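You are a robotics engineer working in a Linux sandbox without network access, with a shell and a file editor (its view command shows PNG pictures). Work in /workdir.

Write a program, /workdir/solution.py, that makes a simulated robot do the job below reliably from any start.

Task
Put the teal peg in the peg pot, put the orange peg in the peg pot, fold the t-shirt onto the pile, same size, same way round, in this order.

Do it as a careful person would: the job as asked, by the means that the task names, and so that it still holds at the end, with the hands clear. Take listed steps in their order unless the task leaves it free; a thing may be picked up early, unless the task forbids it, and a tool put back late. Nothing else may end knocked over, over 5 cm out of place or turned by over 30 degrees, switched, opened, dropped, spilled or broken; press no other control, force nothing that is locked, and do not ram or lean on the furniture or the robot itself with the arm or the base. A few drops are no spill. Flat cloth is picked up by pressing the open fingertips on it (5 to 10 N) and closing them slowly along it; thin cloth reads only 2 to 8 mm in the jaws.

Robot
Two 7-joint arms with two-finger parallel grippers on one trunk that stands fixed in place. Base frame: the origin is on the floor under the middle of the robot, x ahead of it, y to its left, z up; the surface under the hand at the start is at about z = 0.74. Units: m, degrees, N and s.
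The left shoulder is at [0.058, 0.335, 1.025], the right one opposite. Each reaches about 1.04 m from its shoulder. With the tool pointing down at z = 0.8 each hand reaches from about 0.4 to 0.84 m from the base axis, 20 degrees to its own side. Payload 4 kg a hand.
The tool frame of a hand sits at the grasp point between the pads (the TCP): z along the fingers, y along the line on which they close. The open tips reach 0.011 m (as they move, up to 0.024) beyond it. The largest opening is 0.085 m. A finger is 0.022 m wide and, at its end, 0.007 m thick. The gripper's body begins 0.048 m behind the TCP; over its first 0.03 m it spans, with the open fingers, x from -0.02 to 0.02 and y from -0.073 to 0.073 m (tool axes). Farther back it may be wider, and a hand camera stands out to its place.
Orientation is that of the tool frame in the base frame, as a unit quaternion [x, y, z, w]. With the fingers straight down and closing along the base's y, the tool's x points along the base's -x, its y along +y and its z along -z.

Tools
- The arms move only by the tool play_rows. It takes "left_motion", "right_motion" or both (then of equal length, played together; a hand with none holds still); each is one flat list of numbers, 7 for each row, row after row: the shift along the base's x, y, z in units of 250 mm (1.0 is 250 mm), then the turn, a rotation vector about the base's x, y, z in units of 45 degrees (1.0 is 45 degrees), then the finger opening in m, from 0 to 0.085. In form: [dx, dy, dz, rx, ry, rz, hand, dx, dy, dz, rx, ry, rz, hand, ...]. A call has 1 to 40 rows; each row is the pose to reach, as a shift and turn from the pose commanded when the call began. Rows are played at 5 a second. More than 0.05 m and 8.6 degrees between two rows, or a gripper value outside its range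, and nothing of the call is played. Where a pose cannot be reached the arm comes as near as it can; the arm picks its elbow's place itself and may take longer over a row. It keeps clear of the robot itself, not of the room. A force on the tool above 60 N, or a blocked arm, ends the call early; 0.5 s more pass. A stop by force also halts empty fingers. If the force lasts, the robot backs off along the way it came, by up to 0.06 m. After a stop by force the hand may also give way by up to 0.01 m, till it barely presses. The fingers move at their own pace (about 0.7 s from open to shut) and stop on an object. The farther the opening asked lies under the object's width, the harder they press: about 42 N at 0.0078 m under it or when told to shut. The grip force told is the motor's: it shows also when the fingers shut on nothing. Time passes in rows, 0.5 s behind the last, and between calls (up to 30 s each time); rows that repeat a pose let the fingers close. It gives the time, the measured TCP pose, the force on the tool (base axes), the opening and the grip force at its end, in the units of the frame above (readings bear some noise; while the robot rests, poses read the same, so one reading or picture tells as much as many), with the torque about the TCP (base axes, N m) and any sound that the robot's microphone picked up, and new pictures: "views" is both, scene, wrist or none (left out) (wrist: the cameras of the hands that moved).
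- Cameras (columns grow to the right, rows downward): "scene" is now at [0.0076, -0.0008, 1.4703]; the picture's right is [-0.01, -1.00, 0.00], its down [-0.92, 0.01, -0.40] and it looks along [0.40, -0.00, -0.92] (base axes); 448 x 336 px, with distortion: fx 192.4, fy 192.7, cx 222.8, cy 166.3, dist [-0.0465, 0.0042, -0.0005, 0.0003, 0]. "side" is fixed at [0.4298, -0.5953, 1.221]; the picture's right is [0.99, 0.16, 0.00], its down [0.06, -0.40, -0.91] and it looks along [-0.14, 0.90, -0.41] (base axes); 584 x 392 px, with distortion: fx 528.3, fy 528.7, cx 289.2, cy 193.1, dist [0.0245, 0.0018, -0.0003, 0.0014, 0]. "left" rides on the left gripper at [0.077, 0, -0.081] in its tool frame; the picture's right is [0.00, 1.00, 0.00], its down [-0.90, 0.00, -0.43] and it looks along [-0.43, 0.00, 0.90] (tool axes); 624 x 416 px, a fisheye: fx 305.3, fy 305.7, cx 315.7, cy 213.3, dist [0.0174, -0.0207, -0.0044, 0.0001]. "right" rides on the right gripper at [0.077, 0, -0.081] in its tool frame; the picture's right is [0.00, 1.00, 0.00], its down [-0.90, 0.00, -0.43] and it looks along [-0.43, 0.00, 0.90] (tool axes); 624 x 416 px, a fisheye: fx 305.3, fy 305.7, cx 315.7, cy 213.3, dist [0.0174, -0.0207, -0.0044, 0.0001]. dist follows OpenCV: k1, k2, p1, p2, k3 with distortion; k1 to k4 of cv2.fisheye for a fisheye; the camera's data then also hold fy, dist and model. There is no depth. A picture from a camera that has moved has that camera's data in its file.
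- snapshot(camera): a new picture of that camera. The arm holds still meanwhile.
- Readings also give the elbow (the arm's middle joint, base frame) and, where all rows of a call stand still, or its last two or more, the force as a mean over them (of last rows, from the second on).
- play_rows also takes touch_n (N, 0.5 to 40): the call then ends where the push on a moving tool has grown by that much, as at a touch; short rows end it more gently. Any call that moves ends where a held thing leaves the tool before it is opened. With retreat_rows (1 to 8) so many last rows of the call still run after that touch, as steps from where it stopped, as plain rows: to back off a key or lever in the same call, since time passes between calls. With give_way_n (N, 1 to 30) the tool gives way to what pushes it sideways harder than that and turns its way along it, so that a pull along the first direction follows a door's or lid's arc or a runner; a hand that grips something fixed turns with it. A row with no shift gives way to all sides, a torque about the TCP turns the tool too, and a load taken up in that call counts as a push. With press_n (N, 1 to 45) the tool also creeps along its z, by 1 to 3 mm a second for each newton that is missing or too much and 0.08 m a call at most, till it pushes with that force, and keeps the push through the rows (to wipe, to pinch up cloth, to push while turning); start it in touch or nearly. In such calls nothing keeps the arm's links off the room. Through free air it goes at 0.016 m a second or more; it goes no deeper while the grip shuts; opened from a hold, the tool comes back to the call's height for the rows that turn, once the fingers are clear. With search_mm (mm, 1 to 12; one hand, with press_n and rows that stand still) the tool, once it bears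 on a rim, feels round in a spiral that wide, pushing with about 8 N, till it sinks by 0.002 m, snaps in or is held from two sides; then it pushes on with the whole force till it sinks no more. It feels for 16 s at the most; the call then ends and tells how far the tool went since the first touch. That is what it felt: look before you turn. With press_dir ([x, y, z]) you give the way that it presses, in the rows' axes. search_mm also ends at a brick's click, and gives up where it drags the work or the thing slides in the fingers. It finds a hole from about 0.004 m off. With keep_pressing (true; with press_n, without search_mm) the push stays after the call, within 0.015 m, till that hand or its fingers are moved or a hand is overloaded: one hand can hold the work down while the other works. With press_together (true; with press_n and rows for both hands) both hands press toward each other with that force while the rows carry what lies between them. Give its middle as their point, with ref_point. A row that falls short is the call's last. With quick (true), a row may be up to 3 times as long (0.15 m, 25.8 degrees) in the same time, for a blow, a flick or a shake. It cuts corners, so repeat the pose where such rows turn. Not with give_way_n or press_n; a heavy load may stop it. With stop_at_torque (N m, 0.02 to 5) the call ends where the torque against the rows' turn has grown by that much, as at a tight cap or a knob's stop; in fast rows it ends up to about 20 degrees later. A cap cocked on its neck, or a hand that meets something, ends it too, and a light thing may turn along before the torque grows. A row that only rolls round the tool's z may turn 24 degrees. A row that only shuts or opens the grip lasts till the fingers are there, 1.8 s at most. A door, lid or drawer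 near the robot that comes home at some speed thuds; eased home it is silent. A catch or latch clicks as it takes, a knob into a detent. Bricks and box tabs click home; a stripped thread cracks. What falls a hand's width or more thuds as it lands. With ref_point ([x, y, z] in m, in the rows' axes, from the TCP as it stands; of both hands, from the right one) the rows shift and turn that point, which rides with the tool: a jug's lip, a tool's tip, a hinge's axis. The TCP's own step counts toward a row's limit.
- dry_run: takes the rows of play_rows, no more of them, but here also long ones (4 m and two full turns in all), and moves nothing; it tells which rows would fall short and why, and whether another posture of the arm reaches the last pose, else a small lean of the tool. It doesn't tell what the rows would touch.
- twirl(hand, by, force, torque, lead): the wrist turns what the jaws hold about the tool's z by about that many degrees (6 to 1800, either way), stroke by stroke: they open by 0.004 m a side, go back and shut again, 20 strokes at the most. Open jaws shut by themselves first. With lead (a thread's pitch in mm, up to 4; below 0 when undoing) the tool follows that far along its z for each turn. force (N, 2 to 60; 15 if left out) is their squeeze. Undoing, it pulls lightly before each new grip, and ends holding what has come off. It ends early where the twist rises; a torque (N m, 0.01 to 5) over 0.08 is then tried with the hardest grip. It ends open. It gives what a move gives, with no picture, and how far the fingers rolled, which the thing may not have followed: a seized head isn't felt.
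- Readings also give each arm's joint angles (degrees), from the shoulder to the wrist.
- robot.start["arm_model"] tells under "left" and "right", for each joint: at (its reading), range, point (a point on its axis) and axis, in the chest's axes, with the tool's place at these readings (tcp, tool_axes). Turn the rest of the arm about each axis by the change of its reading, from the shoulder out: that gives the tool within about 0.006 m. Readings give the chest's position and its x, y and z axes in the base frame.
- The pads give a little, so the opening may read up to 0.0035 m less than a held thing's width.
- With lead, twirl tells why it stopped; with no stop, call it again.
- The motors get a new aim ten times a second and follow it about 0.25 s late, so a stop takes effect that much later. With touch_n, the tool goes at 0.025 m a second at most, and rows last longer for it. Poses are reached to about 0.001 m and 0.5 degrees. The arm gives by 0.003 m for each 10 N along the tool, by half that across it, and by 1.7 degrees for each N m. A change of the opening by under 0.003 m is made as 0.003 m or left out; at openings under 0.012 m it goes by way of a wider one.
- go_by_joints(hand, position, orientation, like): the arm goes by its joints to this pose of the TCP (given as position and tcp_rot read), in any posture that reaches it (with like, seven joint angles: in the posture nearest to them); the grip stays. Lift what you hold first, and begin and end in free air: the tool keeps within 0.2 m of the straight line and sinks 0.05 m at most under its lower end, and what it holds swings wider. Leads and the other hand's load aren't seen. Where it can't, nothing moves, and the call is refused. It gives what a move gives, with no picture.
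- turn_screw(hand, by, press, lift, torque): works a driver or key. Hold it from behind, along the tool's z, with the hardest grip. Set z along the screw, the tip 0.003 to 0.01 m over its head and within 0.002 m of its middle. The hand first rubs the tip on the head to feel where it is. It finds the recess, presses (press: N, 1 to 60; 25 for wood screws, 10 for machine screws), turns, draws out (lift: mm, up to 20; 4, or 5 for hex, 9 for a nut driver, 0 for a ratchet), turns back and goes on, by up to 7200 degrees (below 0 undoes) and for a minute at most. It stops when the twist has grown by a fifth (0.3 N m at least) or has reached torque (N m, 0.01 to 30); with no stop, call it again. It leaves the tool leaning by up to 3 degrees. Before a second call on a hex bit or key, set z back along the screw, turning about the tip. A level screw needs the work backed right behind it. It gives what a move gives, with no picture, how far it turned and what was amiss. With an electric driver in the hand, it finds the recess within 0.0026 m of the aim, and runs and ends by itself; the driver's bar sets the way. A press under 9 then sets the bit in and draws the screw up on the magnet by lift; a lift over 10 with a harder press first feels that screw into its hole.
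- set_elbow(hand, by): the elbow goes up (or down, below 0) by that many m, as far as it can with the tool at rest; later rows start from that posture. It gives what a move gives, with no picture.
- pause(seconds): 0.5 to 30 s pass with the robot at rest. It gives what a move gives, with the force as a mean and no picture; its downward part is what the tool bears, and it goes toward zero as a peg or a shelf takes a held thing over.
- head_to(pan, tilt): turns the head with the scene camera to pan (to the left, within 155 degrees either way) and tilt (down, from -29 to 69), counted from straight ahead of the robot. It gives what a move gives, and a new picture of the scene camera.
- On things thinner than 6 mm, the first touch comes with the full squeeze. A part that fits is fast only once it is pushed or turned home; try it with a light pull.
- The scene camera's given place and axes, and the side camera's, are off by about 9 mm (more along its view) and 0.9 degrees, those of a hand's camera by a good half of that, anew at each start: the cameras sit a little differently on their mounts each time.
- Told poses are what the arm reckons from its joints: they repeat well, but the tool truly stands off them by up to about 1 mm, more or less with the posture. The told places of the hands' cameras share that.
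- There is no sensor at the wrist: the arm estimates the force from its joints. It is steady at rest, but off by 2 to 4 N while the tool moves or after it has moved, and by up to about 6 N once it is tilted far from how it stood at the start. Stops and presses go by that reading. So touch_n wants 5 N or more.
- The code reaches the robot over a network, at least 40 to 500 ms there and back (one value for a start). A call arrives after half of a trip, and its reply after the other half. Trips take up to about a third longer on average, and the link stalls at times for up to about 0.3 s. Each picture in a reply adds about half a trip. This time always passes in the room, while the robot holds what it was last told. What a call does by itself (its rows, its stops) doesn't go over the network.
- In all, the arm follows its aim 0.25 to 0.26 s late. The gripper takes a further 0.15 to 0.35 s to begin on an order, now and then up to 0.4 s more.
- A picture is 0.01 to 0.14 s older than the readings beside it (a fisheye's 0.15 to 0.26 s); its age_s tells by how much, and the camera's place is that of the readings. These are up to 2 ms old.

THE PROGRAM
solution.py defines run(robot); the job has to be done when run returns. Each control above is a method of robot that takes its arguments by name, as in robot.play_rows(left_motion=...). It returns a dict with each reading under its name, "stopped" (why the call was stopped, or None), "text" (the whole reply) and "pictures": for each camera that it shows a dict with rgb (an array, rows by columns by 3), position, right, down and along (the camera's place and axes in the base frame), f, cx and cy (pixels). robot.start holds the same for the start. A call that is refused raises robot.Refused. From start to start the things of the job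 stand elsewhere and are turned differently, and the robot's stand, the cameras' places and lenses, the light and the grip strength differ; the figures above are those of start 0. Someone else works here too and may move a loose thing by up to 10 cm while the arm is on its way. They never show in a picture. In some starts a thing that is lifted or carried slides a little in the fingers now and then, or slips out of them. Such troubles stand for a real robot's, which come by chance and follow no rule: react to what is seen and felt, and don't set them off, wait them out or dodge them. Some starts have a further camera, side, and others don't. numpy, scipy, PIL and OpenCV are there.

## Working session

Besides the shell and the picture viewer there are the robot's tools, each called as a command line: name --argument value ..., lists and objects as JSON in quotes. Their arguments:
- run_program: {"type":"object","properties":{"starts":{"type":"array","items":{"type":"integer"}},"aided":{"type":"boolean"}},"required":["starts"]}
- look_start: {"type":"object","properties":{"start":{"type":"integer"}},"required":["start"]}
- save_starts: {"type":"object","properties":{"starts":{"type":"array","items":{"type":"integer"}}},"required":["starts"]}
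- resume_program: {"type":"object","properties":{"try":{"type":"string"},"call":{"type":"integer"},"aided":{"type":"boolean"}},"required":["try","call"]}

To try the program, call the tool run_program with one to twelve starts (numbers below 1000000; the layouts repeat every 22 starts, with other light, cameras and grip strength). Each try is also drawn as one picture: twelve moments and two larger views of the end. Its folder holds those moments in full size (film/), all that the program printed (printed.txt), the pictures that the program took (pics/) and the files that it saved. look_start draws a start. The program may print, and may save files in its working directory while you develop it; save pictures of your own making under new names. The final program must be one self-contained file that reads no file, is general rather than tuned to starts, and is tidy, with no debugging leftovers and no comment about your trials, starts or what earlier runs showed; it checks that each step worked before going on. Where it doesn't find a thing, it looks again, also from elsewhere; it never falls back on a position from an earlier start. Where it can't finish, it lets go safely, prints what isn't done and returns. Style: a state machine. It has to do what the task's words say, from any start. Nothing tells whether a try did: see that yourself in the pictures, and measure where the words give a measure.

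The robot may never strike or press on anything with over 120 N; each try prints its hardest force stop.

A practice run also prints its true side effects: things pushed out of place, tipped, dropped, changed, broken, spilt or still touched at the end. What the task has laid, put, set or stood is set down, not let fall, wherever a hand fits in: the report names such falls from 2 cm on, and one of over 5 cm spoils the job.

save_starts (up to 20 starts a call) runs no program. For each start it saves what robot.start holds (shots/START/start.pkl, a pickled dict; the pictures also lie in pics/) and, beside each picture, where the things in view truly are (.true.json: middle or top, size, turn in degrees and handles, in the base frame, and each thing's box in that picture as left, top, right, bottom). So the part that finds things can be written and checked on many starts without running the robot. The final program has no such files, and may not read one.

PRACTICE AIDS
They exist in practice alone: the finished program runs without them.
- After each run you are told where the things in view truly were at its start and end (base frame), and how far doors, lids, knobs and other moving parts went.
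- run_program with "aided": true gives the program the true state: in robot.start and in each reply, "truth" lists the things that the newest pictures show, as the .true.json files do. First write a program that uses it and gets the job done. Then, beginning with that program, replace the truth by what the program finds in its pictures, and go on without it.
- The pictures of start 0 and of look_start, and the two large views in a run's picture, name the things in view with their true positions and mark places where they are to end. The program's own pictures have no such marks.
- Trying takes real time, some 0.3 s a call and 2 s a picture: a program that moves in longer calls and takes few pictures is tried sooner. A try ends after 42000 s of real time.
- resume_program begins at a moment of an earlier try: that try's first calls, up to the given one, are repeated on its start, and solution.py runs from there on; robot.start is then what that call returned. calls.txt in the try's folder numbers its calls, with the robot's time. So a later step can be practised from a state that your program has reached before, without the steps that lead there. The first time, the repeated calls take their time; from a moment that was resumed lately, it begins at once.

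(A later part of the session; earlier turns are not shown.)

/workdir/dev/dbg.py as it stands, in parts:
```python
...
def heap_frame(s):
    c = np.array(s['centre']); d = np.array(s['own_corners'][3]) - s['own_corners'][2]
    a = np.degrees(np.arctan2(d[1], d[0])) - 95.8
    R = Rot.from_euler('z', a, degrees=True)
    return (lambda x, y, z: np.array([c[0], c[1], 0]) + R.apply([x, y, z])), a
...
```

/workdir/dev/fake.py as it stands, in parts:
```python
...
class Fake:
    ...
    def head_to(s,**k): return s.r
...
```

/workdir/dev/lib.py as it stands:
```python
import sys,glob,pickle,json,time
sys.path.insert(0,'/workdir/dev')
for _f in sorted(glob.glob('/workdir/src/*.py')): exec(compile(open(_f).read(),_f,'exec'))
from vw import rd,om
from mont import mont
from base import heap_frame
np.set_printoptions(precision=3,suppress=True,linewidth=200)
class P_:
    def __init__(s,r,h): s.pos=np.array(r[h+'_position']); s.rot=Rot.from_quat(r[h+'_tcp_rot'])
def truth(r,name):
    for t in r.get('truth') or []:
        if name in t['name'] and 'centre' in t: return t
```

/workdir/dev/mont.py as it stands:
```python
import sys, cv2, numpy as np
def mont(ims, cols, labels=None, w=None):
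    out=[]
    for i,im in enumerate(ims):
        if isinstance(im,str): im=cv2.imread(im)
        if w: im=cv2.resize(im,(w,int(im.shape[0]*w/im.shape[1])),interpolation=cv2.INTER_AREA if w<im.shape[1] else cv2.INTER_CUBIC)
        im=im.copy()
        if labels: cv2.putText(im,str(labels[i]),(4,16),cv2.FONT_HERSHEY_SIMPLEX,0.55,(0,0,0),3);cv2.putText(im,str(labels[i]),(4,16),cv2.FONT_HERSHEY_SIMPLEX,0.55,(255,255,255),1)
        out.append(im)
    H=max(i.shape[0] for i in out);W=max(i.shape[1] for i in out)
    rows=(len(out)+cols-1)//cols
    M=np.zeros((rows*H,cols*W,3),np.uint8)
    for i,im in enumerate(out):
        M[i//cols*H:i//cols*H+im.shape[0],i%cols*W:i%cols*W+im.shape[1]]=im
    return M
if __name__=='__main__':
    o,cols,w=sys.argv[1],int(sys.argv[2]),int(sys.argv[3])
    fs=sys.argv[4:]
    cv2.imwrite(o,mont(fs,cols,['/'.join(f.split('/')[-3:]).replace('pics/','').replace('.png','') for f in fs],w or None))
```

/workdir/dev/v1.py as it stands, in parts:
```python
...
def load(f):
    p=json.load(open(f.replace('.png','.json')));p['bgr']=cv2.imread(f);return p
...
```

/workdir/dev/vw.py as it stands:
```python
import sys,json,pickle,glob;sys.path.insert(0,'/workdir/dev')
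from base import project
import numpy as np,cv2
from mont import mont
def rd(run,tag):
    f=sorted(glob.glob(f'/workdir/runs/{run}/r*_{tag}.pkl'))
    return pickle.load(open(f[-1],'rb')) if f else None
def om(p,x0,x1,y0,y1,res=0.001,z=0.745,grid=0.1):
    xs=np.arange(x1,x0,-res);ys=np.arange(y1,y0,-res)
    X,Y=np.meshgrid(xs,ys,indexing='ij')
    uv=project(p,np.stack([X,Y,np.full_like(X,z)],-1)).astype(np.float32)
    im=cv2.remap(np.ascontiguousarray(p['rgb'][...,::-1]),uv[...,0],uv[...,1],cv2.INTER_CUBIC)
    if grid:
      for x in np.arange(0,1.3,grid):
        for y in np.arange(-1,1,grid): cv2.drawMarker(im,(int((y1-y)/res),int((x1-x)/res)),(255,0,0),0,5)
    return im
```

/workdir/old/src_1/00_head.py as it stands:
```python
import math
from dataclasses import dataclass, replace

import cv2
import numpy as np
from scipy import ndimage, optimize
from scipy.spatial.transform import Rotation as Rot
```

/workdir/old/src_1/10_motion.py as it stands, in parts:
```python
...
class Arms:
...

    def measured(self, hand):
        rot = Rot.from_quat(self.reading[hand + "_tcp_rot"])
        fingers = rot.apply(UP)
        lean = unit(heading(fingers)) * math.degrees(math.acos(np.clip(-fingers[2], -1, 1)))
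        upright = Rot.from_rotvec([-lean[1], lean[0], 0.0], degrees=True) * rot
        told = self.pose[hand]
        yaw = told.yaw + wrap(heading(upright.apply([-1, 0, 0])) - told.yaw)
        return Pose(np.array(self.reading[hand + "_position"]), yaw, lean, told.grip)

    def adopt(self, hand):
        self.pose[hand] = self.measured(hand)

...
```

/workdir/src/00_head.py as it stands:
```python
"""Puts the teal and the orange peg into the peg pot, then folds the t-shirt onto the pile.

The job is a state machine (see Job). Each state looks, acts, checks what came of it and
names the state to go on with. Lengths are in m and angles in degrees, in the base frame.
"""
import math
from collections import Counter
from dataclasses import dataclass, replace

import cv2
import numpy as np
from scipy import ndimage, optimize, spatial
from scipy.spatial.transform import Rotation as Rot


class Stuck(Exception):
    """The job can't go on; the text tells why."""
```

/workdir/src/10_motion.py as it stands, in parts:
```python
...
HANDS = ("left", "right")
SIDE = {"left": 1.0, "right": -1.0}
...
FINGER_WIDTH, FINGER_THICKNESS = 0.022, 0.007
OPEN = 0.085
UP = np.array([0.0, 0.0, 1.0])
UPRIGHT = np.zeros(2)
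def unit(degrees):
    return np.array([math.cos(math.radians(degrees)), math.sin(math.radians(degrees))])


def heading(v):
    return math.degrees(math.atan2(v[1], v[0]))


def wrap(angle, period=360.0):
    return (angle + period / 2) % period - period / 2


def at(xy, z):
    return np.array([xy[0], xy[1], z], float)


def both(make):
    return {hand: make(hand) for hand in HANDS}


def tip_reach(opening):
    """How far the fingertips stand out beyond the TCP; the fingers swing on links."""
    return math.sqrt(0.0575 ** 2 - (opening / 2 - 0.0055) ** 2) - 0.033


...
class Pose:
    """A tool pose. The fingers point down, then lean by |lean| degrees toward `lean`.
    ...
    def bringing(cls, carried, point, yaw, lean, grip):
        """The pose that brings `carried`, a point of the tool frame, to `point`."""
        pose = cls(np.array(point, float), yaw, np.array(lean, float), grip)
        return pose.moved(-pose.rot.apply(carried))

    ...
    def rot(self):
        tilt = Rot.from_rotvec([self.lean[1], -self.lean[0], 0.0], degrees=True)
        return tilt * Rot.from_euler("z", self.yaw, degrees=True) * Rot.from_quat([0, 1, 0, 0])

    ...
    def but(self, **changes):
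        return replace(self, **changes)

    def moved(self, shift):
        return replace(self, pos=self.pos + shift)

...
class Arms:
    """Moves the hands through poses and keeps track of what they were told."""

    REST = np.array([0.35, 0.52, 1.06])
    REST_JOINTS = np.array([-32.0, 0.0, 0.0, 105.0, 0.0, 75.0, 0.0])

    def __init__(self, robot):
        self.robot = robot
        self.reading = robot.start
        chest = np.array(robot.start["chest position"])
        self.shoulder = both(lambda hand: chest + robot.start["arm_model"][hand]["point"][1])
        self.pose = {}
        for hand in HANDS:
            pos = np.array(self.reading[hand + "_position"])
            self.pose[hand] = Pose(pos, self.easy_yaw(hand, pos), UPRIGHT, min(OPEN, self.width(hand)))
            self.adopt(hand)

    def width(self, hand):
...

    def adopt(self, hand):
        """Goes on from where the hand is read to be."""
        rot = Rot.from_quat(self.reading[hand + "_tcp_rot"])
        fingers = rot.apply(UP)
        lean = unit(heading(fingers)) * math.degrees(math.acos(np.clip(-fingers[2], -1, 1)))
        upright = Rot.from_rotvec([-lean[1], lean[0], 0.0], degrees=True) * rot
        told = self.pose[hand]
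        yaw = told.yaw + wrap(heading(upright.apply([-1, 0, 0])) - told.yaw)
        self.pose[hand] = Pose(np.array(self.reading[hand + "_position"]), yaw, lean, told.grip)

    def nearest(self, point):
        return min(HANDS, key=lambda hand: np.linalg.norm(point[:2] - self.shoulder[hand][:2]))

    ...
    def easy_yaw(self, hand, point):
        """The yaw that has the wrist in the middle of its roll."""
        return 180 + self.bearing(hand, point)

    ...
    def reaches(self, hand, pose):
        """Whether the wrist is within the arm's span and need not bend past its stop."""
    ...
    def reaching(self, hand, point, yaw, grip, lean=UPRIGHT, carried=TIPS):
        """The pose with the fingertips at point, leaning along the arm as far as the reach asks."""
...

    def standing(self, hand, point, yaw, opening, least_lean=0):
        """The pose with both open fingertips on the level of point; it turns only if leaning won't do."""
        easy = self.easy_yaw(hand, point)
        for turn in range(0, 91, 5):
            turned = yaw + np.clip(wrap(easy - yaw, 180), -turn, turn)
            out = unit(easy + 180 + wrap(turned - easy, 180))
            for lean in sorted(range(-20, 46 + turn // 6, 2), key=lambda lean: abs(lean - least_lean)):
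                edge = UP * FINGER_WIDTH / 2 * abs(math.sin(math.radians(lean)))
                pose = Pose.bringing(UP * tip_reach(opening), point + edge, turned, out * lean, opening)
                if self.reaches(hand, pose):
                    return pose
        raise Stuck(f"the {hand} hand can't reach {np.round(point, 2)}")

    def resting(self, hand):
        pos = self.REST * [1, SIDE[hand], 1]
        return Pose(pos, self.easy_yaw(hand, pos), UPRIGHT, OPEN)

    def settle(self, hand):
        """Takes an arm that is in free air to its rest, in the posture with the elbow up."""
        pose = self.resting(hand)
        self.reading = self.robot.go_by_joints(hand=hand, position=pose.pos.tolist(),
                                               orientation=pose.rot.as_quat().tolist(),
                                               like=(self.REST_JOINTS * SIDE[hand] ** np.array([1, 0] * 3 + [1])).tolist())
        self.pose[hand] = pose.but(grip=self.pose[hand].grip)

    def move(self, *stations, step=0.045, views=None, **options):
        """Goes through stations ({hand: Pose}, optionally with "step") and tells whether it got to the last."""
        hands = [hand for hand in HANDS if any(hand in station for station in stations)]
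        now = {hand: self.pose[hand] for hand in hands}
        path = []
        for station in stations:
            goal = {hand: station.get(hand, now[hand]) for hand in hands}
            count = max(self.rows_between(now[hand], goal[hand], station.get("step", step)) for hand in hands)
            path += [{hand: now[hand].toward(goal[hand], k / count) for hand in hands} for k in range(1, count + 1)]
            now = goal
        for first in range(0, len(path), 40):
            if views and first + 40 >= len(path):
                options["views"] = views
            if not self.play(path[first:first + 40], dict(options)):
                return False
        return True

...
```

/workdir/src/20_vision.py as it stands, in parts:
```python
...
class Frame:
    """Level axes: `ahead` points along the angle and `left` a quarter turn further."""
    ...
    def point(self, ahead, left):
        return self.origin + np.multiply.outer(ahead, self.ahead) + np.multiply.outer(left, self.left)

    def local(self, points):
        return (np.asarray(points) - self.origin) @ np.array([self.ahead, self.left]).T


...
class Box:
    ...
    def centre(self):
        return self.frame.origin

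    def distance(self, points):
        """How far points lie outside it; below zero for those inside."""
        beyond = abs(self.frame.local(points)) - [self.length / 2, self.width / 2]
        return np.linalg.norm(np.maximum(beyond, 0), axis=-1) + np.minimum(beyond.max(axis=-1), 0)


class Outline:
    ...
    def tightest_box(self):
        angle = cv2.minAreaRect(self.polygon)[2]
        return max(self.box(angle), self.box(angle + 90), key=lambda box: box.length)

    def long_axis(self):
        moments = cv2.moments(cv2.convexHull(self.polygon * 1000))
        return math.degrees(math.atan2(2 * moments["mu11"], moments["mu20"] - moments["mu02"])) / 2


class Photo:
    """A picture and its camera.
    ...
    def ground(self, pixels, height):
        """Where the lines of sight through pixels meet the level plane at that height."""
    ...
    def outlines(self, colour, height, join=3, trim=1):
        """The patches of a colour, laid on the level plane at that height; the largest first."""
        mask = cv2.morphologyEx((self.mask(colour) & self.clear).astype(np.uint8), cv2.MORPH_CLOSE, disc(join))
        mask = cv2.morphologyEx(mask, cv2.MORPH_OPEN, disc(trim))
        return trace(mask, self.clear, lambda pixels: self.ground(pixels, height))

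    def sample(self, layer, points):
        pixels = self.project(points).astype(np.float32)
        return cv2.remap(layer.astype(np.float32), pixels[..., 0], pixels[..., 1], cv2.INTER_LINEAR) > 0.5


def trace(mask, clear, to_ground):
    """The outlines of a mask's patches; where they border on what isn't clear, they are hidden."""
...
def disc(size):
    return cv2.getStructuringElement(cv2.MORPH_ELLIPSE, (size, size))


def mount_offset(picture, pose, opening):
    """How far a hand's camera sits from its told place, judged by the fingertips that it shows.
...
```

```bash
cd /workdir; python3 - <<'EOF'
import re
s=open('src/10_motion.py').read()
s=s.replace('''    REST_JOINTS = np.array([-32.0, 0.0, 0.0, 105.0, 0.0, 75.0, 0.0])
''','''    REST_JOINTS = [-32.0, 6.0, 0.0, 98.0, 0.0, 76.0, 0.0]
''')
s=s.replace('''        self.reading = self.robot.go_by_joints(hand=hand, position=pose.pos.tolist(),
                                               orientation=pose.rot.as_quat().tolist(),
                                               like=(self.REST_JOINTS * SIDE[hand] ** np.array([1, 0] * 3 + [1])).tolist())
        self.pose[hand] = pose.but(grip=self.pose[hand].grip)
''','''        try:
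            self.reading = self.robot.go_by_joints(hand=hand, position=pose.pos.tolist(),
                                                   orientation=pose.rot.as_quat().tolist(), like=self.REST_JOINTS)
        except self.robot.Refused:
            self.move({hand: pose})
            return
        self.pose[hand] = pose.but(grip=self.pose[hand].grip)
        self.pose[hand] = self.measured(hand)

    def wound_up(self, hand):
        """Whether the shoulder's joints have drifted against each other."""
        return abs(self.reading[hand + "_joint angles"][2]) > 60
''')
s=s.replace('''    def adopt(self, hand):
        """Goes on from where the hand is read to be."""
''','''    def measured(self, hand):
''')
s=s.replace('''        self.pose[hand] = Pose(np.array(self.reading[hand + "_position"]), yaw, lean, told.grip)''','''        return Pose(np.array(self.reading[hand + "_position"]), yaw, lean, told.grip)''')
s=s.replace("self.adopt(hand)","self.pose[hand] = self.measured(hand)")
s=s.replace('''        self.pose = {}
        for hand in HANDS:
            pos = np.array(self.reading[hand + "_position"])
            self.pose[hand] = Pose(pos, self.easy_yaw(hand, pos), UPRIGHT, min(OPEN, self.width(hand)))
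            self.pose[hand] = self.measured(hand)
''','''        self.pose = both(self.resting)
        self.pose = both(self.measured)
''')
a=s.index('    def standing(');b=s.index('    def resting(')
s=s[:a]+'''    def standing(self, hand, point, yaw, opening, lean=UPRIGHT):
        """The pose with both open fingertips on the level of point.

        It leans across the jaws only, and turns from yaw where the reach asks for more than that.
        """
        slack = wrap(self.easy_yaw(hand, point) - yaw, 180)
        for turn in range(0, 91, 5):
            turned = yaw + np.clip(slack, -turn, turn)
            for tilt in sorted(range(-40 - turn // 3, 35, 2), key=lambda tilt: abs(tilt - lean @ unit(turned))):
                corner = UP * FINGER_WIDTH / 2 * abs(math.sin(math.radians(tilt)))
                pose = Pose.bringing(UP * tip_reach(opening), point + corner, turned, unit(turned) * tilt, opening)
                if self.reaches(hand, pose):
                    return pose
        raise Stuck(f"the {hand} hand can't reach {np.round(point, 2)}")

'''+s[b:]
open('src/10_motion.py','w').write(s)
EOF
cat > src/30_things.py <<'EOF'


# ---------------------------------------------------------------- the things on the table

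PEG_LENGTH, PEG_WIDTH, PEG_MIDDLE = 0.076, 0.022, TABLE + 0.013
POT_FLOOR, POT_RIM = TABLE + 0.010, TABLE + 0.046
MAT_LENGTH, MAT_WIDTH, MAT_TOP, POT_OFF_MAT_CENTRE = 0.24, 0.14, TABLE + 0.006, 0.065
PILE_SIDE, PILE_TOP = TABLE + 0.042, TABLE + 0.051
PILE_ROUNDING, PILE_BOARD = 0.011, 0.015


def find_table(photo):
    """The table's top; its frame looks from the front edge to the back."""
    patches = photo.outlines("wood", TABLE, join=3, trim=7)
    if not patches or patches[0].area < 0.25:
        return None
    hull = cv2.convexHull(patches[0].polygon)[:, 0].astype(float)
    ring = cv2.approxPolyDP(hull.astype(np.float32), 0.012, True)[:, 0].astype(float)
    sides = [(a, b) for a, b in zip(ring, np.roll(ring, -1, axis=0))
             if unit(heading(b - a) + 90) @ a > 0]
    if not sides:
        return None
    a, b = max(sides, key=lambda side: np.linalg.norm(side[1] - side[0]))
    return patches[0].box(heading(b - a) + 90)


def patches_in(photo, colour, height, region, but=None, **shaping):
    """The patches of a colour whose middles lie in one box and well clear of another."""
    return [outline for outline in photo.outlines(colour, height, **shaping)
            if region.distance(outline.centre) < 0 and (but is None or but.distance(outline.centre) > 0.03)]


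def spot(photo, colour, height, region, least_area, but=None):
    patches = patches_in(photo, colour, height, region, but)
    return patches[0] if patches and patches[0].area > least_area else None


def find_peg(photo, colour, table):
    for outline in patches_in(photo, colour, PEG_MIDDLE, table, join=7, trim=2):
        box = outline.box(outline.long_axis())
        if not outline.hidden.any() and abs(box.length - PEG_LENGTH) < 0.016 and 0.012 < box.width < 0.04:
            return box
    return None


def find_pot(photo, table):
    outline = spot(photo, "red", POT_RIM, table, 0.004)
    return outline.tightest_box() if outline and not outline.hidden.any() else None


def find_mat(photo, pot):
    """The mat lies across the pot and runs out to the side on which less wood shows."""
    ahead, left = np.meshgrid(np.linspace(-0.04, 0.04, 9), np.linspace(0.09, 0.17, 9))
    side = min((1, -1), key=lambda side: photo.sample(
        photo.mask("wood"), np.dstack([pot.frame.point(ahead, side * left), np.full_like(ahead, MAT_TOP)])).mean())
    return Box(Frame(pot.frame.point(0, side * POT_OFF_MAT_CENTRE), pot.frame.angle + 90), MAT_LENGTH, MAT_WIDTH)


def find_pile(photo, table):
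    """The pile's top shirt; its frame looks toward the collar, which lies away from the print."""
    outline = spot(photo, "blue", PILE_SIDE, table, 0.02)
    if outline is None or outline.hidden.any():
        return None
    box = outline.tightest_box()
    prints = [patch for patch in photo.outlines("red", PILE_TOP) if box.distance(patch.centre) < -0.02]
    if not prints:
        return None
    turn = 180 if box.frame.local(prints[0].centre)[0] > 0 else 0
    return Box(Frame(box.centre, wrap(box.frame.angle + turn)), box.length + PILE_ROUNDING, box.width + PILE_ROUNDING)


def find_shirt(photos, centre, height):
    """The outline of the yellow cloth about centre, from pictures that may each show a part of it."""
    cell, half = 0.0015, 260
    steps = np.arange(-half, half + 1) * cell
    x, y = np.meshgrid(centre[0] + steps, centre[1] + steps)
    points = np.dstack([x, y, np.full_like(x, height)])
    clear = np.array([photo.sample(photo.clear, points) for photo in photos])
    yellow = np.array([photo.sample(photo.mask("yellow"), points) for photo in photos]) & clear
    mask = (yellow.any(axis=0) & (yellow | ~clear).all(axis=0)).astype(np.uint8)
    mask = cv2.morphologyEx(cv2.morphologyEx(mask, cv2.MORPH_CLOSE, disc(5)), cv2.MORPH_OPEN, disc(3))
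    found = trace(mask, clear.any(axis=0), lambda cells: centre + (cells - half) * cell)
    return found[0] if found and found[0].area > 0.01 else None


def farthest_tips(outline, across):
    """The two tips that lie farthest apart, best along `across`, each with its way into the cloth."""
    points = outline.points
    hull = cv2.convexHull(outline.polygon, returnPoints=False)[:, 0]
    spans = points[hull, None] - points[hull]
    score = np.linalg.norm(spans, axis=-1) + 0.15 * spans @ across
    tips = {}
    for hand, index in zip(HANDS, hull[list(np.unravel_index(score.argmax(), score.shape))]):
        inward = points.take(range(index - 40, index + 41), axis=0, mode="wrap").mean(axis=0) - points[index]
        tips[hand] = Frame(points[index], heading(inward))
    return tips


class Spread:
    """Cloth that lies spread out, measured in a frame that looks along it from its near end."""

    def __init__(self, outline, frame):
        self.outline = outline
        self.frame = Frame(frame.point(frame.local(outline.points)[:, 0].min(), 0), frame.angle)
        self.local = self.frame.local(outline.points)
        self.length = self.local[:, 0].max()

    def extreme(self, way, ahead=(-1, 1), left=(-1, 1)):
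        """The point (ahead, left) that lies farthest along `way` within those bounds."""
        inside = ((self.local >= [ahead[0], left[0]]) & (self.local <= [ahead[1], left[1]])).all(axis=1)
        return self.local[np.where(inside, self.local @ way, self.local @ way - 10).argmax()]

    def side(self, sign, ahead):
        """How far out the left (+1) or right (-1) edge lies at that distance from the near end."""
        return sign * self.extreme([0, sign], ahead=(ahead - 0.003, ahead + 0.003))[1]

    def end(self, sign, left):
        """Where the far (+1) or near (-1) end lies at that distance from the middle line."""
        return self.extreme([sign, 0], left=(left - 0.003, left + 0.003))[0]

    def centred(self, first, last):
        """Measured anew from the line midway between its sides, taken over that share of its length."""
        spread = self
        for _ in range(2):
            ahead = np.linspace(first, last, 15) * spread.length
            middle = [(spread.side(1, a) - spread.side(-1, a)) / 2 for a in ahead]
            slope, offset = stats.siegelslopes(middle, ahead)
            frame = Frame(spread.frame.point(0, offset), spread.frame.angle + math.degrees(math.atan(slope)))
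            spread = Spread(self.outline, frame)
        return spread

    def width(self, first, last):
        ahead = np.linspace(first, last, 15) * self.length
        return np.median([self.side(1, a) + self.side(-1, a) for a in ahead])
EOF
sed -i 's/from scipy import ndimage, optimize, spatial/from scipy import ndimage, stats/' src/00_head.py
cat > tmp/v.py <<'EOF'
import sys; sys.path.insert(0,'dev')
from lib import *
ims=[];lab=[]
for n in (0,2,6,7,8,9,13,19,24,28,29,30):
    r=rd(f'006_start{n}','sv3'); s=truth(r,'yellow'); F,a=heap_frame(s)
    p=P_(r,'right'); off,cl=mount_offset(r['pictures']['right'],p,0.085)
    ph=Photo(r['pictures']['right'],off,p.pos+p.rot.apply([0.011,0,tip_reach(.085)]))
    c=np.array(s['centre'][:2]); o=find_shirt([ph],c,0.745)
    T=farthest_tips(o,np.array([0,1.]))
    fr=Frame(c,a)
    print(n,round(cl,2),o.hidden.any(),'area %.3f'%o.area,*[f"{h} tip {fr.local(T[h].origin)} in {wrap(T[h].angle-a):.0f} pinch {fr.local(T[h].point(0.024,0))}" for h in HANDS])
    im=om(r['pictures']['right'],c[0]-0.16,c[0]+0.16,c[1]-0.16,c[1]+0.16,0.00085,grid=0)
    px=lambda q:np.round(np.stack([(c[1]+0.16-q[...,1]),(c[0]+0.16-q[...,0])],-1)/0.00085).astype(np.int32)
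    cv2.polylines(im,[px(o.points)],True,(255,0,0),1)
    for h in HANDS: cv2.line(im,tuple(px(T[h].point(0.024,-0.02))),tuple(px(T[h].point(0.024,0.02))),(0,0,255),2)
    for q,an in ((F(-0.008,0.095,0),20),(F(0.038,-0.092,0),45)): cv2.line(im,tuple(px(q[:2]-0.02*unit(a+an))),tuple(px(q[:2]+0.02*unit(a+an))),(0,160,0),2)
    ims.append(im);lab.append(n)
cv2.imwrite('tmp/a.png',mont(ims,4,lab))
EOF
python3 tmp/v.py
```

```text
0 0.01 False area 0.031 left tip [-0.021  0.119] in -80 pinch [-0.017  0.096] right tip [ 0.034 -0.111] in 97 pinch [ 0.031 -0.087]
2 0.38 False area 0.030 left tip [0.006 0.117] in -117 pinch [-0.005  0.096] right tip [ 0.037 -0.112] in 101 pinch [ 0.032 -0.088]
6 0.49 False area 0.029 left tip [-0.025  0.115] in -76 pinch [-0.019  0.092] right tip [ 0.031 -0.111] in 99 pinch [ 0.027 -0.087]
7 0.29 False area 0.030 left tip [0.007 0.117] in -120 pinch [-0.005  0.097] right tip [ 0.032 -0.113] in 100 pinch [ 0.028 -0.09 ]
8 -0.19 False area 0.030 left tip [0.008 0.12 ] in -121 pinch [-0.004  0.099] right tip [ 0.033 -0.111] in 99 pinch [ 0.029 -0.087]
9 0.44 False area 0.029 left tip [0.018 0.116] in -119 pinch [0.006 0.095] right tip [ 0.044 -0.114] in 100 pinch [ 0.04 -0.09]
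13 0.33 True area 0.029 left tip [0.004 0.116] in -118 pinch [-0.008  0.094] right tip [ 0.03  -0.113] in 98 pinch [ 0.026 -0.089]
19 0.1 False area 0.030 left tip [0.005 0.119] in -120 pinch [-0.007  0.099] right tip [ 0.031 -0.11 ] in 98 pinch [ 0.028 -0.087]
24 0.24 False area 0.030 left tip [0.008 0.123] in -117 pinch [-0.003  0.102] right tip [ 0.035 -0.108] in 99 pinch [ 0.031 -0.085]
28 0.45 False area 0.030 left tip [-0.025  0.117] in -78 pinch [-0.019  0.093] right tip [ 0.032 -0.109] in 98 pinch [ 0.029 -0.085]
29 0.44 False area 0.030 left tip [-0.024  0.117] in -82 pinch [-0.02   0.093] right tip [ 0.033 -0.109] in 101 pinch [ 0.028 -0.085]
30 0.01 False area 0.030 left tip [0.008 0.117] in -120 pinch [-0.004  0.096] right tip [ 0.033 -0.113] in 100 pinch [ 0.029 -0.089]
```

View /workdir/tmp/a.png

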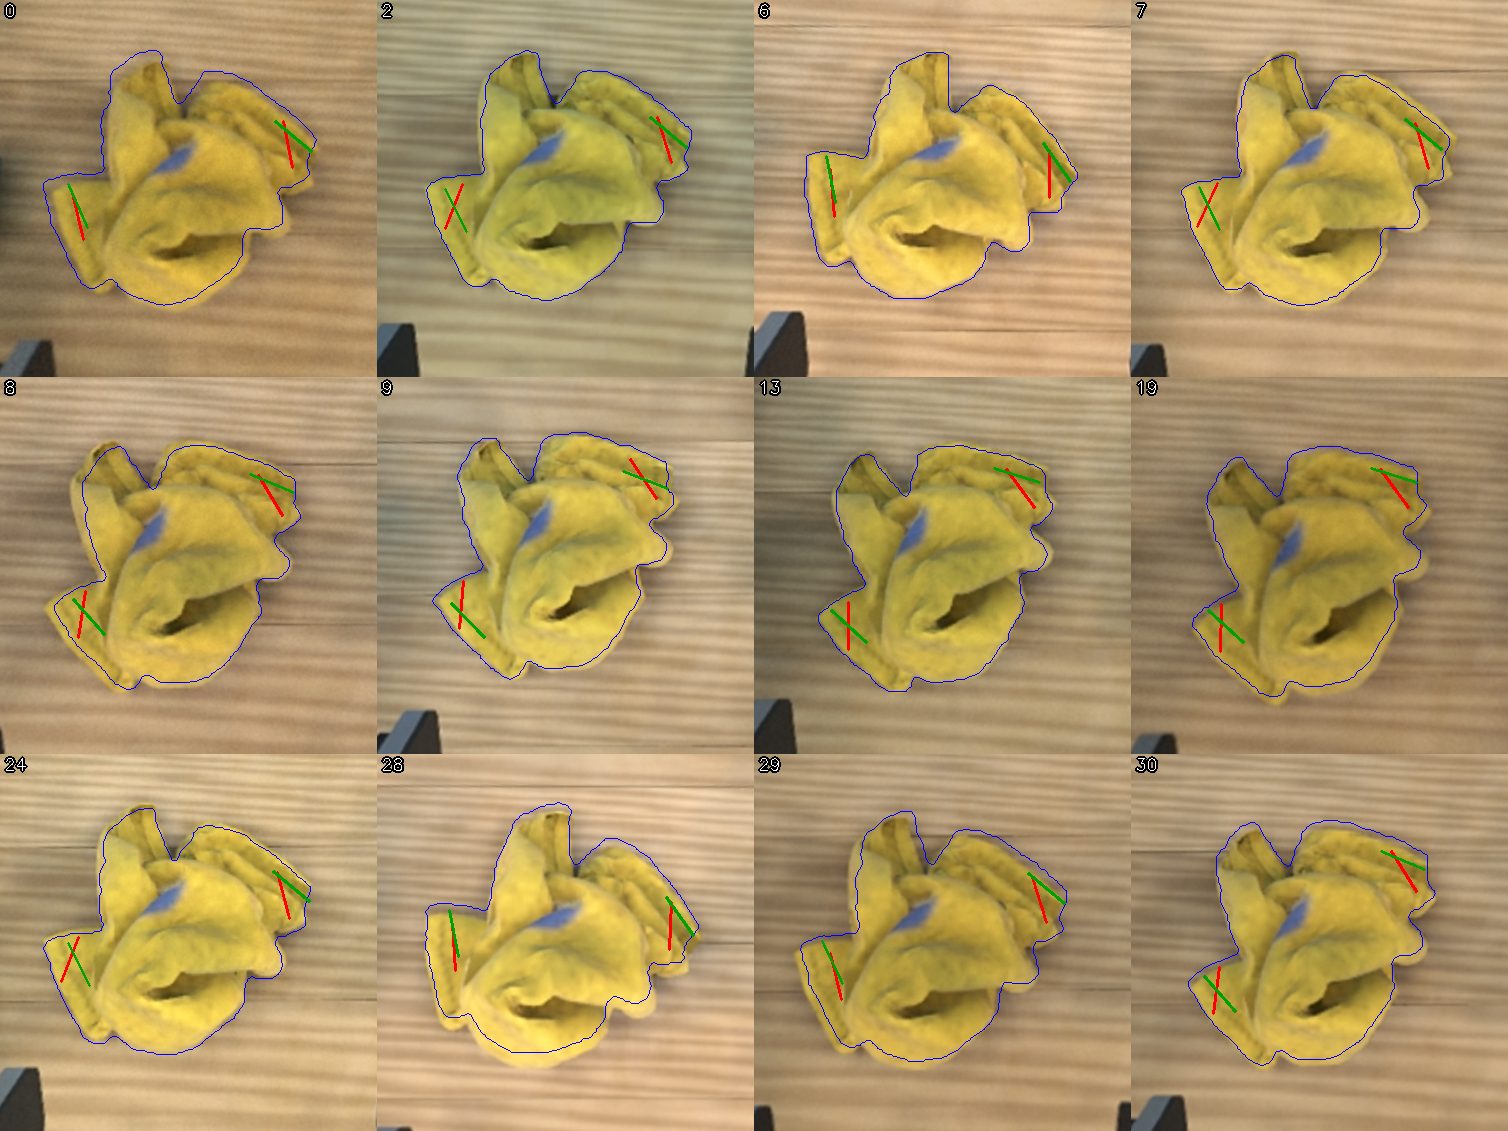

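```bash
cd /workdir; python3 - <<'EOF'
s=open('src/30_things.py').read()
a=s.index('def farthest_tips');b=s.index('class Spread')
s=s[:a]+'''def farthest_corners(outline, across):
    """The two corners that lie farthest apart, best along `across`; their frames look into the cloth."""
    hull = cv2.convexHull(outline.polygon, returnPoints=False)[:, 0]
    points = outline.points[hull]
    inward = ndimage.uniform_filter1d(outline.points, 81, axis=0, mode="wrap")[hull] - points
    sharpness = np.linalg.norm(inward, axis=1)
    spans = points[:, None] - points
    score = np.linalg.norm(spans, axis=-1) + 0.15 * spans @ across + 0.7 * (sharpness[:, None] + sharpness)
    pair = np.unravel_index(score.argmax(), score.shape)
    return {hand: Frame(points[index], heading(inward[index])) for hand, index in zip(HANDS, pair)}


'''+s[b:]
open('src/30_things.py','w').write(s)
EOF
cat > src/40_scene.py <<'EOF'


# ---------------------------------------------------------------- looking about

CAMERA = np.array([0.077, 0.0, -0.081])
CLEAR_SIGHT = np.array([-math.sin(math.radians(10)), 0.0, math.cos(math.radians(10))])


class Scene:
    """Looks for the things with the head and the hands, and keeps where they were last seen."""

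    def __init__(self, robot, arms):
        self.robot, self.arms = robot, arms
        self.offset = both(lambda hand: np.zeros(3))
        self.clarity = both(lambda hand: 0.15)
        self.table = self.pot = self.mat = self.pile = None
        self.roughly = {}

    def photo(self, hand):
        """The hand's newest picture; its fingertips serve to correct the camera's place."""
        picture, pose = self.arms.reading["pictures"][hand], self.arms.measured(hand)
        opening = min(self.arms.width(hand), OPEN)
        if opening > 0.035 and self.clarity[hand] < 0.3:
            offset, clarity = mount_offset(picture, pose, opening)
            if clarity > self.clarity[hand]:
                self.offset[hand], self.clarity[hand] = offset, clarity
        return Photo(picture, self.offset[hand], pose.pos + pose.rot.apply([FINGER_WIDTH / 2, 0, tip_reach(opening)]))

    def viewpoint(self, hand, point, distance, yaw=None, grip=OPEN):
        """The pose whose camera has point in the middle of what the fingers leave clear."""
        yaw = self.arms.easy_yaw(hand, point) if yaw is None else yaw
        return self.arms.reaching(hand, point, yaw, grip, carried=CAMERA + distance * CLEAR_SIGHT)

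    def look(self, poses):
        """Rises to these poses and gives their pictures."""
        risen = {hand: self.arms.pose[hand].moved(UP * np.clip(pose.pos[2] - self.arms.pose[hand].pos[2], 0, 0.1))
                 for hand, pose in poses.items()}
        if not self.arms.move(risen, poses, poses, views="wrist") and not self.arms.reading["pictures"]:
            self.arms.move({hand: self.arms.pose[hand] for hand in poses}, views="wrist")
        return [self.photo(hand) for hand in poses]

    def head_photo(self, pan, tilt):
        return Photo(self.robot.head_to(pan=pan, tilt=tilt)["pictures"]["scene"])

    def overview(self):
        """With the arms at rest, notes roughly where everything is."""
        self.arms.rest(*HANDS)
        self.table = self.table or find_table(Photo(self.robot.start["pictures"]["scene"]))
        for pan in (heading(self.table.centre) if self.table else 0, 0, 40, -40):
            photo = self.head_photo(pan, 52)
            table = find_table(photo)
            if table:
                break
        else:
            raise Stuck("no table is in sight")
        self.table = table
        pile = spot(photo, "blue", PILE_SIDE, table, 0.01)
        beside = pile and pile.tightest_box()
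        found = {"pile": pile, "pot": spot(photo, "red", POT_RIM, table, 0.004, beside),
                 "shirt": spot(photo, "yellow", TABLE + 0.02, table, 0.01),
                 "teal": spot(photo, "teal", PEG_MIDDLE, table, 0.0001, beside),
                 "orange": spot(photo, "orange", PEG_MIDDLE, table, 0.0001, beside)}
        self.roughly.update({name: outline.centre for name, outline in found.items() if outline})

    def search(self, name, height, distance, find, grip=OPEN):
        """Looks closely where a thing was last seen, then from higher up, then all over the table."""
        hand = None
        for attempt in range(3):
            if attempt or name not in self.roughly and attempt == 2:
                self.overview()
            places = [self.roughly[name]] if name in self.roughly else []
            if attempt or not places:
                places += [self.roughly[other] for other in ("pot", "shirt") if other in self.roughly]
            for place in places:
                if hand not in (None, self.arms.nearest(place)):
                    self.arms.rest(hand)
                hand = self.arms.nearest(place)
                thing = self.close_in(hand, name, at(place, height), distance, find, grip)
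                if thing:
                    return thing
        raise Stuck(f"the {name} can't be found")

    def close_in(self, hand, name, point, distance, find, grip):
        """Finds a thing about point and measures it from straight above."""
        for farther in (0.0, 0.14, 0.0, 0.0):
            photo, = self.look({hand: self.viewpoint(hand, point, distance + farther, grip=grip)})
            thing = find(photo)
            if thing:
                self.roughly[name] = thing.centre
                if not farther and np.linalg.norm(thing.centre - point[:2]) < 0.3 * distance:
                    return thing
                point = at(thing.centre, point[2])
            elif farther:
                return None
        return thing

    def peg(self, colour):
        return self.search(colour, PEG_MIDDLE, 0.24, lambda photo: find_peg(photo, colour, self.table))

    def note_pot(self, photo):
        pot = find_pot(photo, self.table, self.pile)
        if pot:
            self.pot, self.mat, self.roughly["pot"] = pot, find_mat(photo, pot), pot.centre
        return pot

    def look_at_pot(self):
        self.search("pot", POT_RIM, 0.26, self.note_pot)

    def pegs_in_pot(self):
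        """Where the pegs that are in the pot lie, by their colours."""
        self.look_at_pot()
        photo = self.photo(self.arms.nearest(self.pot.centre))
        found = {colour: spot(photo, colour, POT_FLOOR + 0.008, self.pot, 0.0002) for colour in PEGS}
        return {colour: outline.centre for colour, outline in found.items() if outline}

    def look_at_pile(self):
        self.pile = self.search("pile", PILE_TOP, 0.36, lambda photo: find_pile(photo, self.table))

    def heap(self):
        def find(photo):
            outline = find_shirt([photo], photo.ground([[photo.data["cx"], photo.data["cy"] * 0.6]], TABLE)[0], CLOTH)
            return outline if outline and not outline.hidden.any() else None
        return self.search("shirt", CLOTH, 0.36, find)

    def spread(self, frame, length):
        """The shirt that lies about `length` long in that frame; each hand looks at its own side of it."""
        for farther in (0.0, 0.06, 0.06):
            centre = frame.point(length / 2, 0)
            photos = self.look(both(lambda hand: self.viewpoint(
                hand, at(frame.point(length / 2, SIDE[hand] * 0.135), CLOTH), 0.36 + farther,
                frame.angle + 180 + 90 * SIDE[hand])))
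            outline = find_shirt(photos, centre, CLOTH)
            if outline is None:
                return None
            self.roughly["shirt"] = outline.centre
            if not outline.hidden.any():
                break
            frame = Frame(frame.origin + outline.centre - centre, frame.angle)
        return Spread(outline, frame)

    def level(self, point):
        """The height of what cloth lies on at point."""
        if self.pile.distance(point) < 0:
            return PILE_TOP
        return MAT_TOP if self.mat.distance(point) < 0 else TABLE

    def lane(self, room):
        """The frame, looking away from the robot, that best leaves room for discs (ahead, left, radius)."""
        room = np.array([(ahead, side * left, radius) for ahead, left, radius in room for side in (1, -1)])
        ahead, left = np.meshgrid(np.arange(0.03, 0.3, 0.01) - self.table.length / 2, np.arange(-0.4, 0.4, 0.005))
        origins = self.table.frame.point(ahead.ravel(), left.ravel())
        lanes = []
        for turn in range(-15, 16, 3):
            angle = self.table.frame.angle + turn
            points = origins[:, None] + Frame(np.zeros(2), angle).point(room[:, 0], room[:, 1])
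            gap = np.minimum(self.pot.distance(points), self.pile.distance(points) - PILE_BOARD) - room[:, 2]
            reach = np.max([np.linalg.norm(points - self.arms.shoulder[hand][:2], axis=-1) for hand in HANDS], axis=0)
            cost = (400 * np.maximum(0.03 - gap, 0).max(axis=1) ** 2
                    + 2.0 * np.maximum(0.02 - self.mat.distance(points), 0).max(axis=1)
                    + 10 * np.maximum(self.table.distance(points) + 0.02, 0).max(axis=1)
                    + 10 * np.maximum(NEAREST_WORK - origins[:, 0], 0)
                    + reach.mean(axis=1) + 0.002 * abs(turn))
            lanes.append((cost.min(), Frame(origins[cost.argmin()], angle)))
        return min(lanes, key=lambda lane: lane[0])[1]
EOF
python3 - <<'EOF'
s=open('/workdir/src/30_things.py').read()
s=s.replace('''PEG_LENGTH, PEG_WIDTH''','''PEGS = ("teal", "orange")
CLOTH = TABLE + 0.004
NEAREST_WORK = 0.31
PEG_LENGTH, PEG_WIDTH''')
s=s.replace('''def find_pot(photo, table):
    outline = spot(photo, "red", POT_RIM, table, 0.004)''','''def find_pot(photo, table, pile):
    outline = spot(photo, "red", POT_RIM, table, 0.006, pile)''')
open('/workdir/src/30_things.py','w').write(s)
s=open('/workdir/src/10_motion.py').read()
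a=s.index('    def settle(');b=s.index('    def move(')
s=s[:a]+'''    def rest(self, *hands):
        """Draws hands up and aside, and brings their arms into the posture with the elbow up."""
        for hand in hands:
            if self.wound_up(hand) and self.pose[hand].pos[2] > 0.95:
                self.unwind(hand)
        risen = {hand: self.pose[hand].moved(UP * np.clip(1.0 - self.pose[hand].pos[2], 0, 0.15)) for hand in hands}
        self.move(risen, {hand: self.resting(hand) for hand in hands})
        for hand in hands:
            if self.wound_up(hand):
                self.unwind(hand)

    def wound_up(self, hand):
        """Whether the shoulder's joints have drifted against each other."""
        return abs(self.reading[hand + "_joint angles"][2]) > 45

    def unwind(self, hand):
        pose = self.resting(hand)
        try:
            self.reading = self.robot.go_by_joints(hand=hand, position=pose.pos.tolist(),
                                                   orientation=pose.rot.as_quat().tolist(), like=self.REST_JOINTS)
        except self.robot.Refused:
            return
        self.pose[hand] = pose.but(grip=self.pose[hand].grip)
        self.pose[hand] = self.measured(hand)

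'''+s[b:]
s=s.replace('''        self.pose = both(self.resting)
''','''        self.pose = both(lambda hand: self.resting(hand).but(
            yaw=self.easy_yaw(hand, self.reading[hand + "_position"])))
''')
open('/workdir/src/10_motion.py','w').write(s)
EOF
cat > tmp/v.py <<'EOF'
import sys; sys.path.insert(0,'dev')
from lib import *
for n in range(40):
    S=pickle.load(open(f'shots/{n}/start.pkl','rb'))
    class R: start=S
    A=Arms(R)
    print(n,*[f"{h} {S[h+'_position']} {S[h+'_joint angles']} yaw-easy {A.pose[h].yaw-A.easy_yaw(h,A.pose[h].pos):.0f}" for h in HANDS])
EOF
python3 tmp/v.py | head -24
```

```text
0 left [0.4612, 0.2866, 1.0685] [-26.2, 17.8, -44.5, 86.5, 12.9, 80.8, 161.1] yaw-easy -173 right [0.4531, -0.0774, 1.0945] [21.3, 22.5, -18.0, 70.5, 6.8, 88.0, 141.7] yaw-easy 147
1 left [0.4418, 0.3172, 1.1053] [126.9, -40.9, 75.7, 86.8, 40.4, 101.7, 134.3] yaw-easy -178 right [0.5201, -0.1579, 1.0276] [-1.9, 30.8, -38.4, 75.3, 18.8, 80.2, 144.4] yaw-easy 159
2 left [0.4952, 0.2241, 1.0647] [-24.6, 32.8, -67.5, 78.3, 30.1, 88.0, 139.8] yaw-easy -166 right [0.4413, -0.1303, 1.0417] [2.2, 21.1, -36.3, 85.7, 12.6, 77.2, 140.6] yaw-easy 152
3 left [0.5271, 0.1307, 1.0305] [0.1, 34.2, -42.6, 70.9, 22.5, 83.2, 139.8] yaw-easy -156 right [0.4325, -0.3295, 1.113] [121.0, -34.0, 80.6, 87.1, 33.9, 97.7, 142.8] yaw-easy -180
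4 left [0.4948, 0.2234, 1.0227] [-12.2, 25.2, -39.3, 84.7, 16.1, 75.9, 151.7] yaw-easy -166 right [0.447, -0.1111, 1.0343] [7.0, 22.7, -33.1, 84.2, 12.6, 76.7, 138.9] yaw-easy 150
5 left [0.4868, 0.395, 1.0208] [29.2, 24.0, 55.9, 90.5, -20.3, 76.3, -150.8] yaw-easy 172 right [0.4551, -0.0672, 1.1058] [25.1, 23.1, -14.0, 67.1, 5.6, 90.4, 142.1] yaw-easy 146
6 left [0.4494, 0.3071, 1.1129] [-43.2, 22.1, -69.1, 81.1, 20.7, 90.5, 155.9] yaw-easy -176 right [0.3736, -0.0419, 1.0689] [37.5, 16.2, -6.7, 83.2, 1.8, 80.7, 135.9] yaw-easy 137
7 left [0.4181, 0.1899, 1.1003] [-24.6, 19.6, -64.6, 84.2, 17.8, 87.2, 140.5] yaw-easy -158 right [0.4144, -0.1992, 1.1152] [-26.5, 17.8, -64.2, 82.9, 16.0, 89.1, 143.2] yaw-easy 159
8 left [0.48, 0.2557, 1.0614] [140.9, -44.9, 83.8, 86.1, 45.0, 97.1, 127.4] yaw-easy -170 right [0.5352, -0.0949, 1.024] [9.7, 35.0, -31.8, 66.9, 17.7, 82.7, 141.1] yaw-easy 153
9 left [0.5042, 0.202, 1.0418] [-2.7, 24.4, -28.8, 79.5, 11.6, 79.2, 153.8] yaw-easy -163 right [0.4411, -0.1294, 1.0954] [4.9, 19.2, -33.1, 77.4, 10.4, 86.4, 142.8] yaw-easy 152
10 left [0.4836, 0.2465, 1.0233] [-14.8, 22.2, -36.9, 87.9, 13.4, 74.3, 156.4] yaw-easy -168 right [0.444, -0.1186, 1.0619] [4.3, 21.6, -36.2, 81.1, 12.7, 81.3, 139.4] yaw-easy 150
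11 left [0.5281, 0.128, 1.0073] [5.9, 32.5, -30.5, 73.9, 16.2, 77.8, 144.1] yaw-easy -156 right [0.4077, -0.214, 1.0924] [-34.9, 20.2, -73.9, 88.4, 19.6, 86.0, 140.7] yaw-easy 161
12 left [0.5003, 0.2901, 1.0816] [-36.1, 37.0, -79.1, 76.8, 36.4, 94.1, 142.6] yaw-easy -174 right [0.4454, -0.1137, 1.0955] [12.5, 19.7, -24.8, 75.3, 8.1, 86.8, 143.5] yaw-easy 150
13 left [0.4637, 0.2835, 1.0837] [-39.2, 28.2, -73.7, 83.1, 27.1, 88.5, 146.8] yaw-easy -173 right [0.4364, -0.1442, 1.0719] [-2.2, 19.5, -40.3, 82.9, 12.5, 82.3, 141.9] yaw-easy 153
14 left [0.484, 0.5761, 1.0515] [-8.8, 27.2, 35.9, 74.0, -15.7, 83.7, -136.6] yaw-easy 150 right [0.3764, 0.0093, 1.0175] [46.8, 22.5, 0.0, 83.5, -0.1, 73.9, 133.1] yaw-easy 132
15 left [0.498, 0.2193, 1.0133] [-25.5, 38.0, -70.9, 84.9, 36.0, 82.5, 133.7] yaw-easy -165 right [0.481, -0.2528, 1.0613] [-29.9, 28.7, -64.9, 82.7, 25.9, 84.8, 145.4] yaw-easy 169
16 left [0.4969, 0.2207, 1.0321] [-16.3, 27.2, -47.7, 83.0, 20.2, 78.6, 147.8] yaw-easy -165 right [0.4422, -0.1272, 1.0762] [6.7, 19.4, -30.6, 80.2, 9.8, 83.0, 143.0] yaw-easy 151
17 left [0.4304, 0.1621, 1.0829] [-0.6, 16.0, -33.6, 83.8, 8.8, 82.9, 146.9] yaw-easy -155 right [0.4152, -0.1977, 1.1026] [-25.7, 17.8, -62.8, 84.8, 15.8, 86.9, 143.2] yaw-easy 159
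18 left [0.4916, 0.2327, 1.0407] [-17.7, 25.4, -46.6, 83.3, 18.5, 79.2, 150.4] yaw-easy -167 right [0.4331, -0.1546, 1.0812] [-4.2, 18.1, -40.8, 82.9, 11.8, 83.3, 143.4] yaw-easy 154
19 left [0.46, 0.2899, 1.08] [-35.4, 21.5, -59.4, 84.6, 18.5, 84.4, 156.1] yaw-easy -174 right [0.4341, -0.1519, 1.1157] [2.4, 16.4, -32.1, 76.9, 8.7, 89.1, 146.4] yaw-easy 154
20 left [0.4689, 0.275, 1.0757] [-37.2, 29.5, -73.4, 83.2, 28.2, 87.9, 144.9] yaw-easy -172 right [0.4974, -0.2177, 1.011] [-19.7, 31.1, -55.3, 85.3, 25.8, 77.1, 142.6] yaw-easy 165
21 left [0.3931, 0.4894, 1.1166] [-0.4, 7.5, 29.8, 86.3, -3.7, 87.1, -149.8] yaw-easy 155 right [0.3741, 0.0387, 1.0737] [51.5, 23.9, 3.3, 70.9, -1.2, 85.3, 131.8] yaw-easy 130
22 left [0.4561, 0.2946, 1.0858] [-27.8, 16.6, -44.6, 84.6, 11.7, 83.6, 163.2] yaw-easy -174 right [0.3745, -0.0301, 1.0175] [41.2, 18.9, -3.1, 89.0, 1.0, 72.2, 135.6] yaw-easy 136
23 left [0.4918, 0.3406, 1.0707] [41.4, 25.1, 66.5, 83.5, -22.9, 86.2, -155.4] yaw-easy 179 right [0.4415, -0.128, 1.0608] [1.6, 21.0, -38.0, 82.6, 12.9, 80.7, 140.2] yaw-easy 152
```

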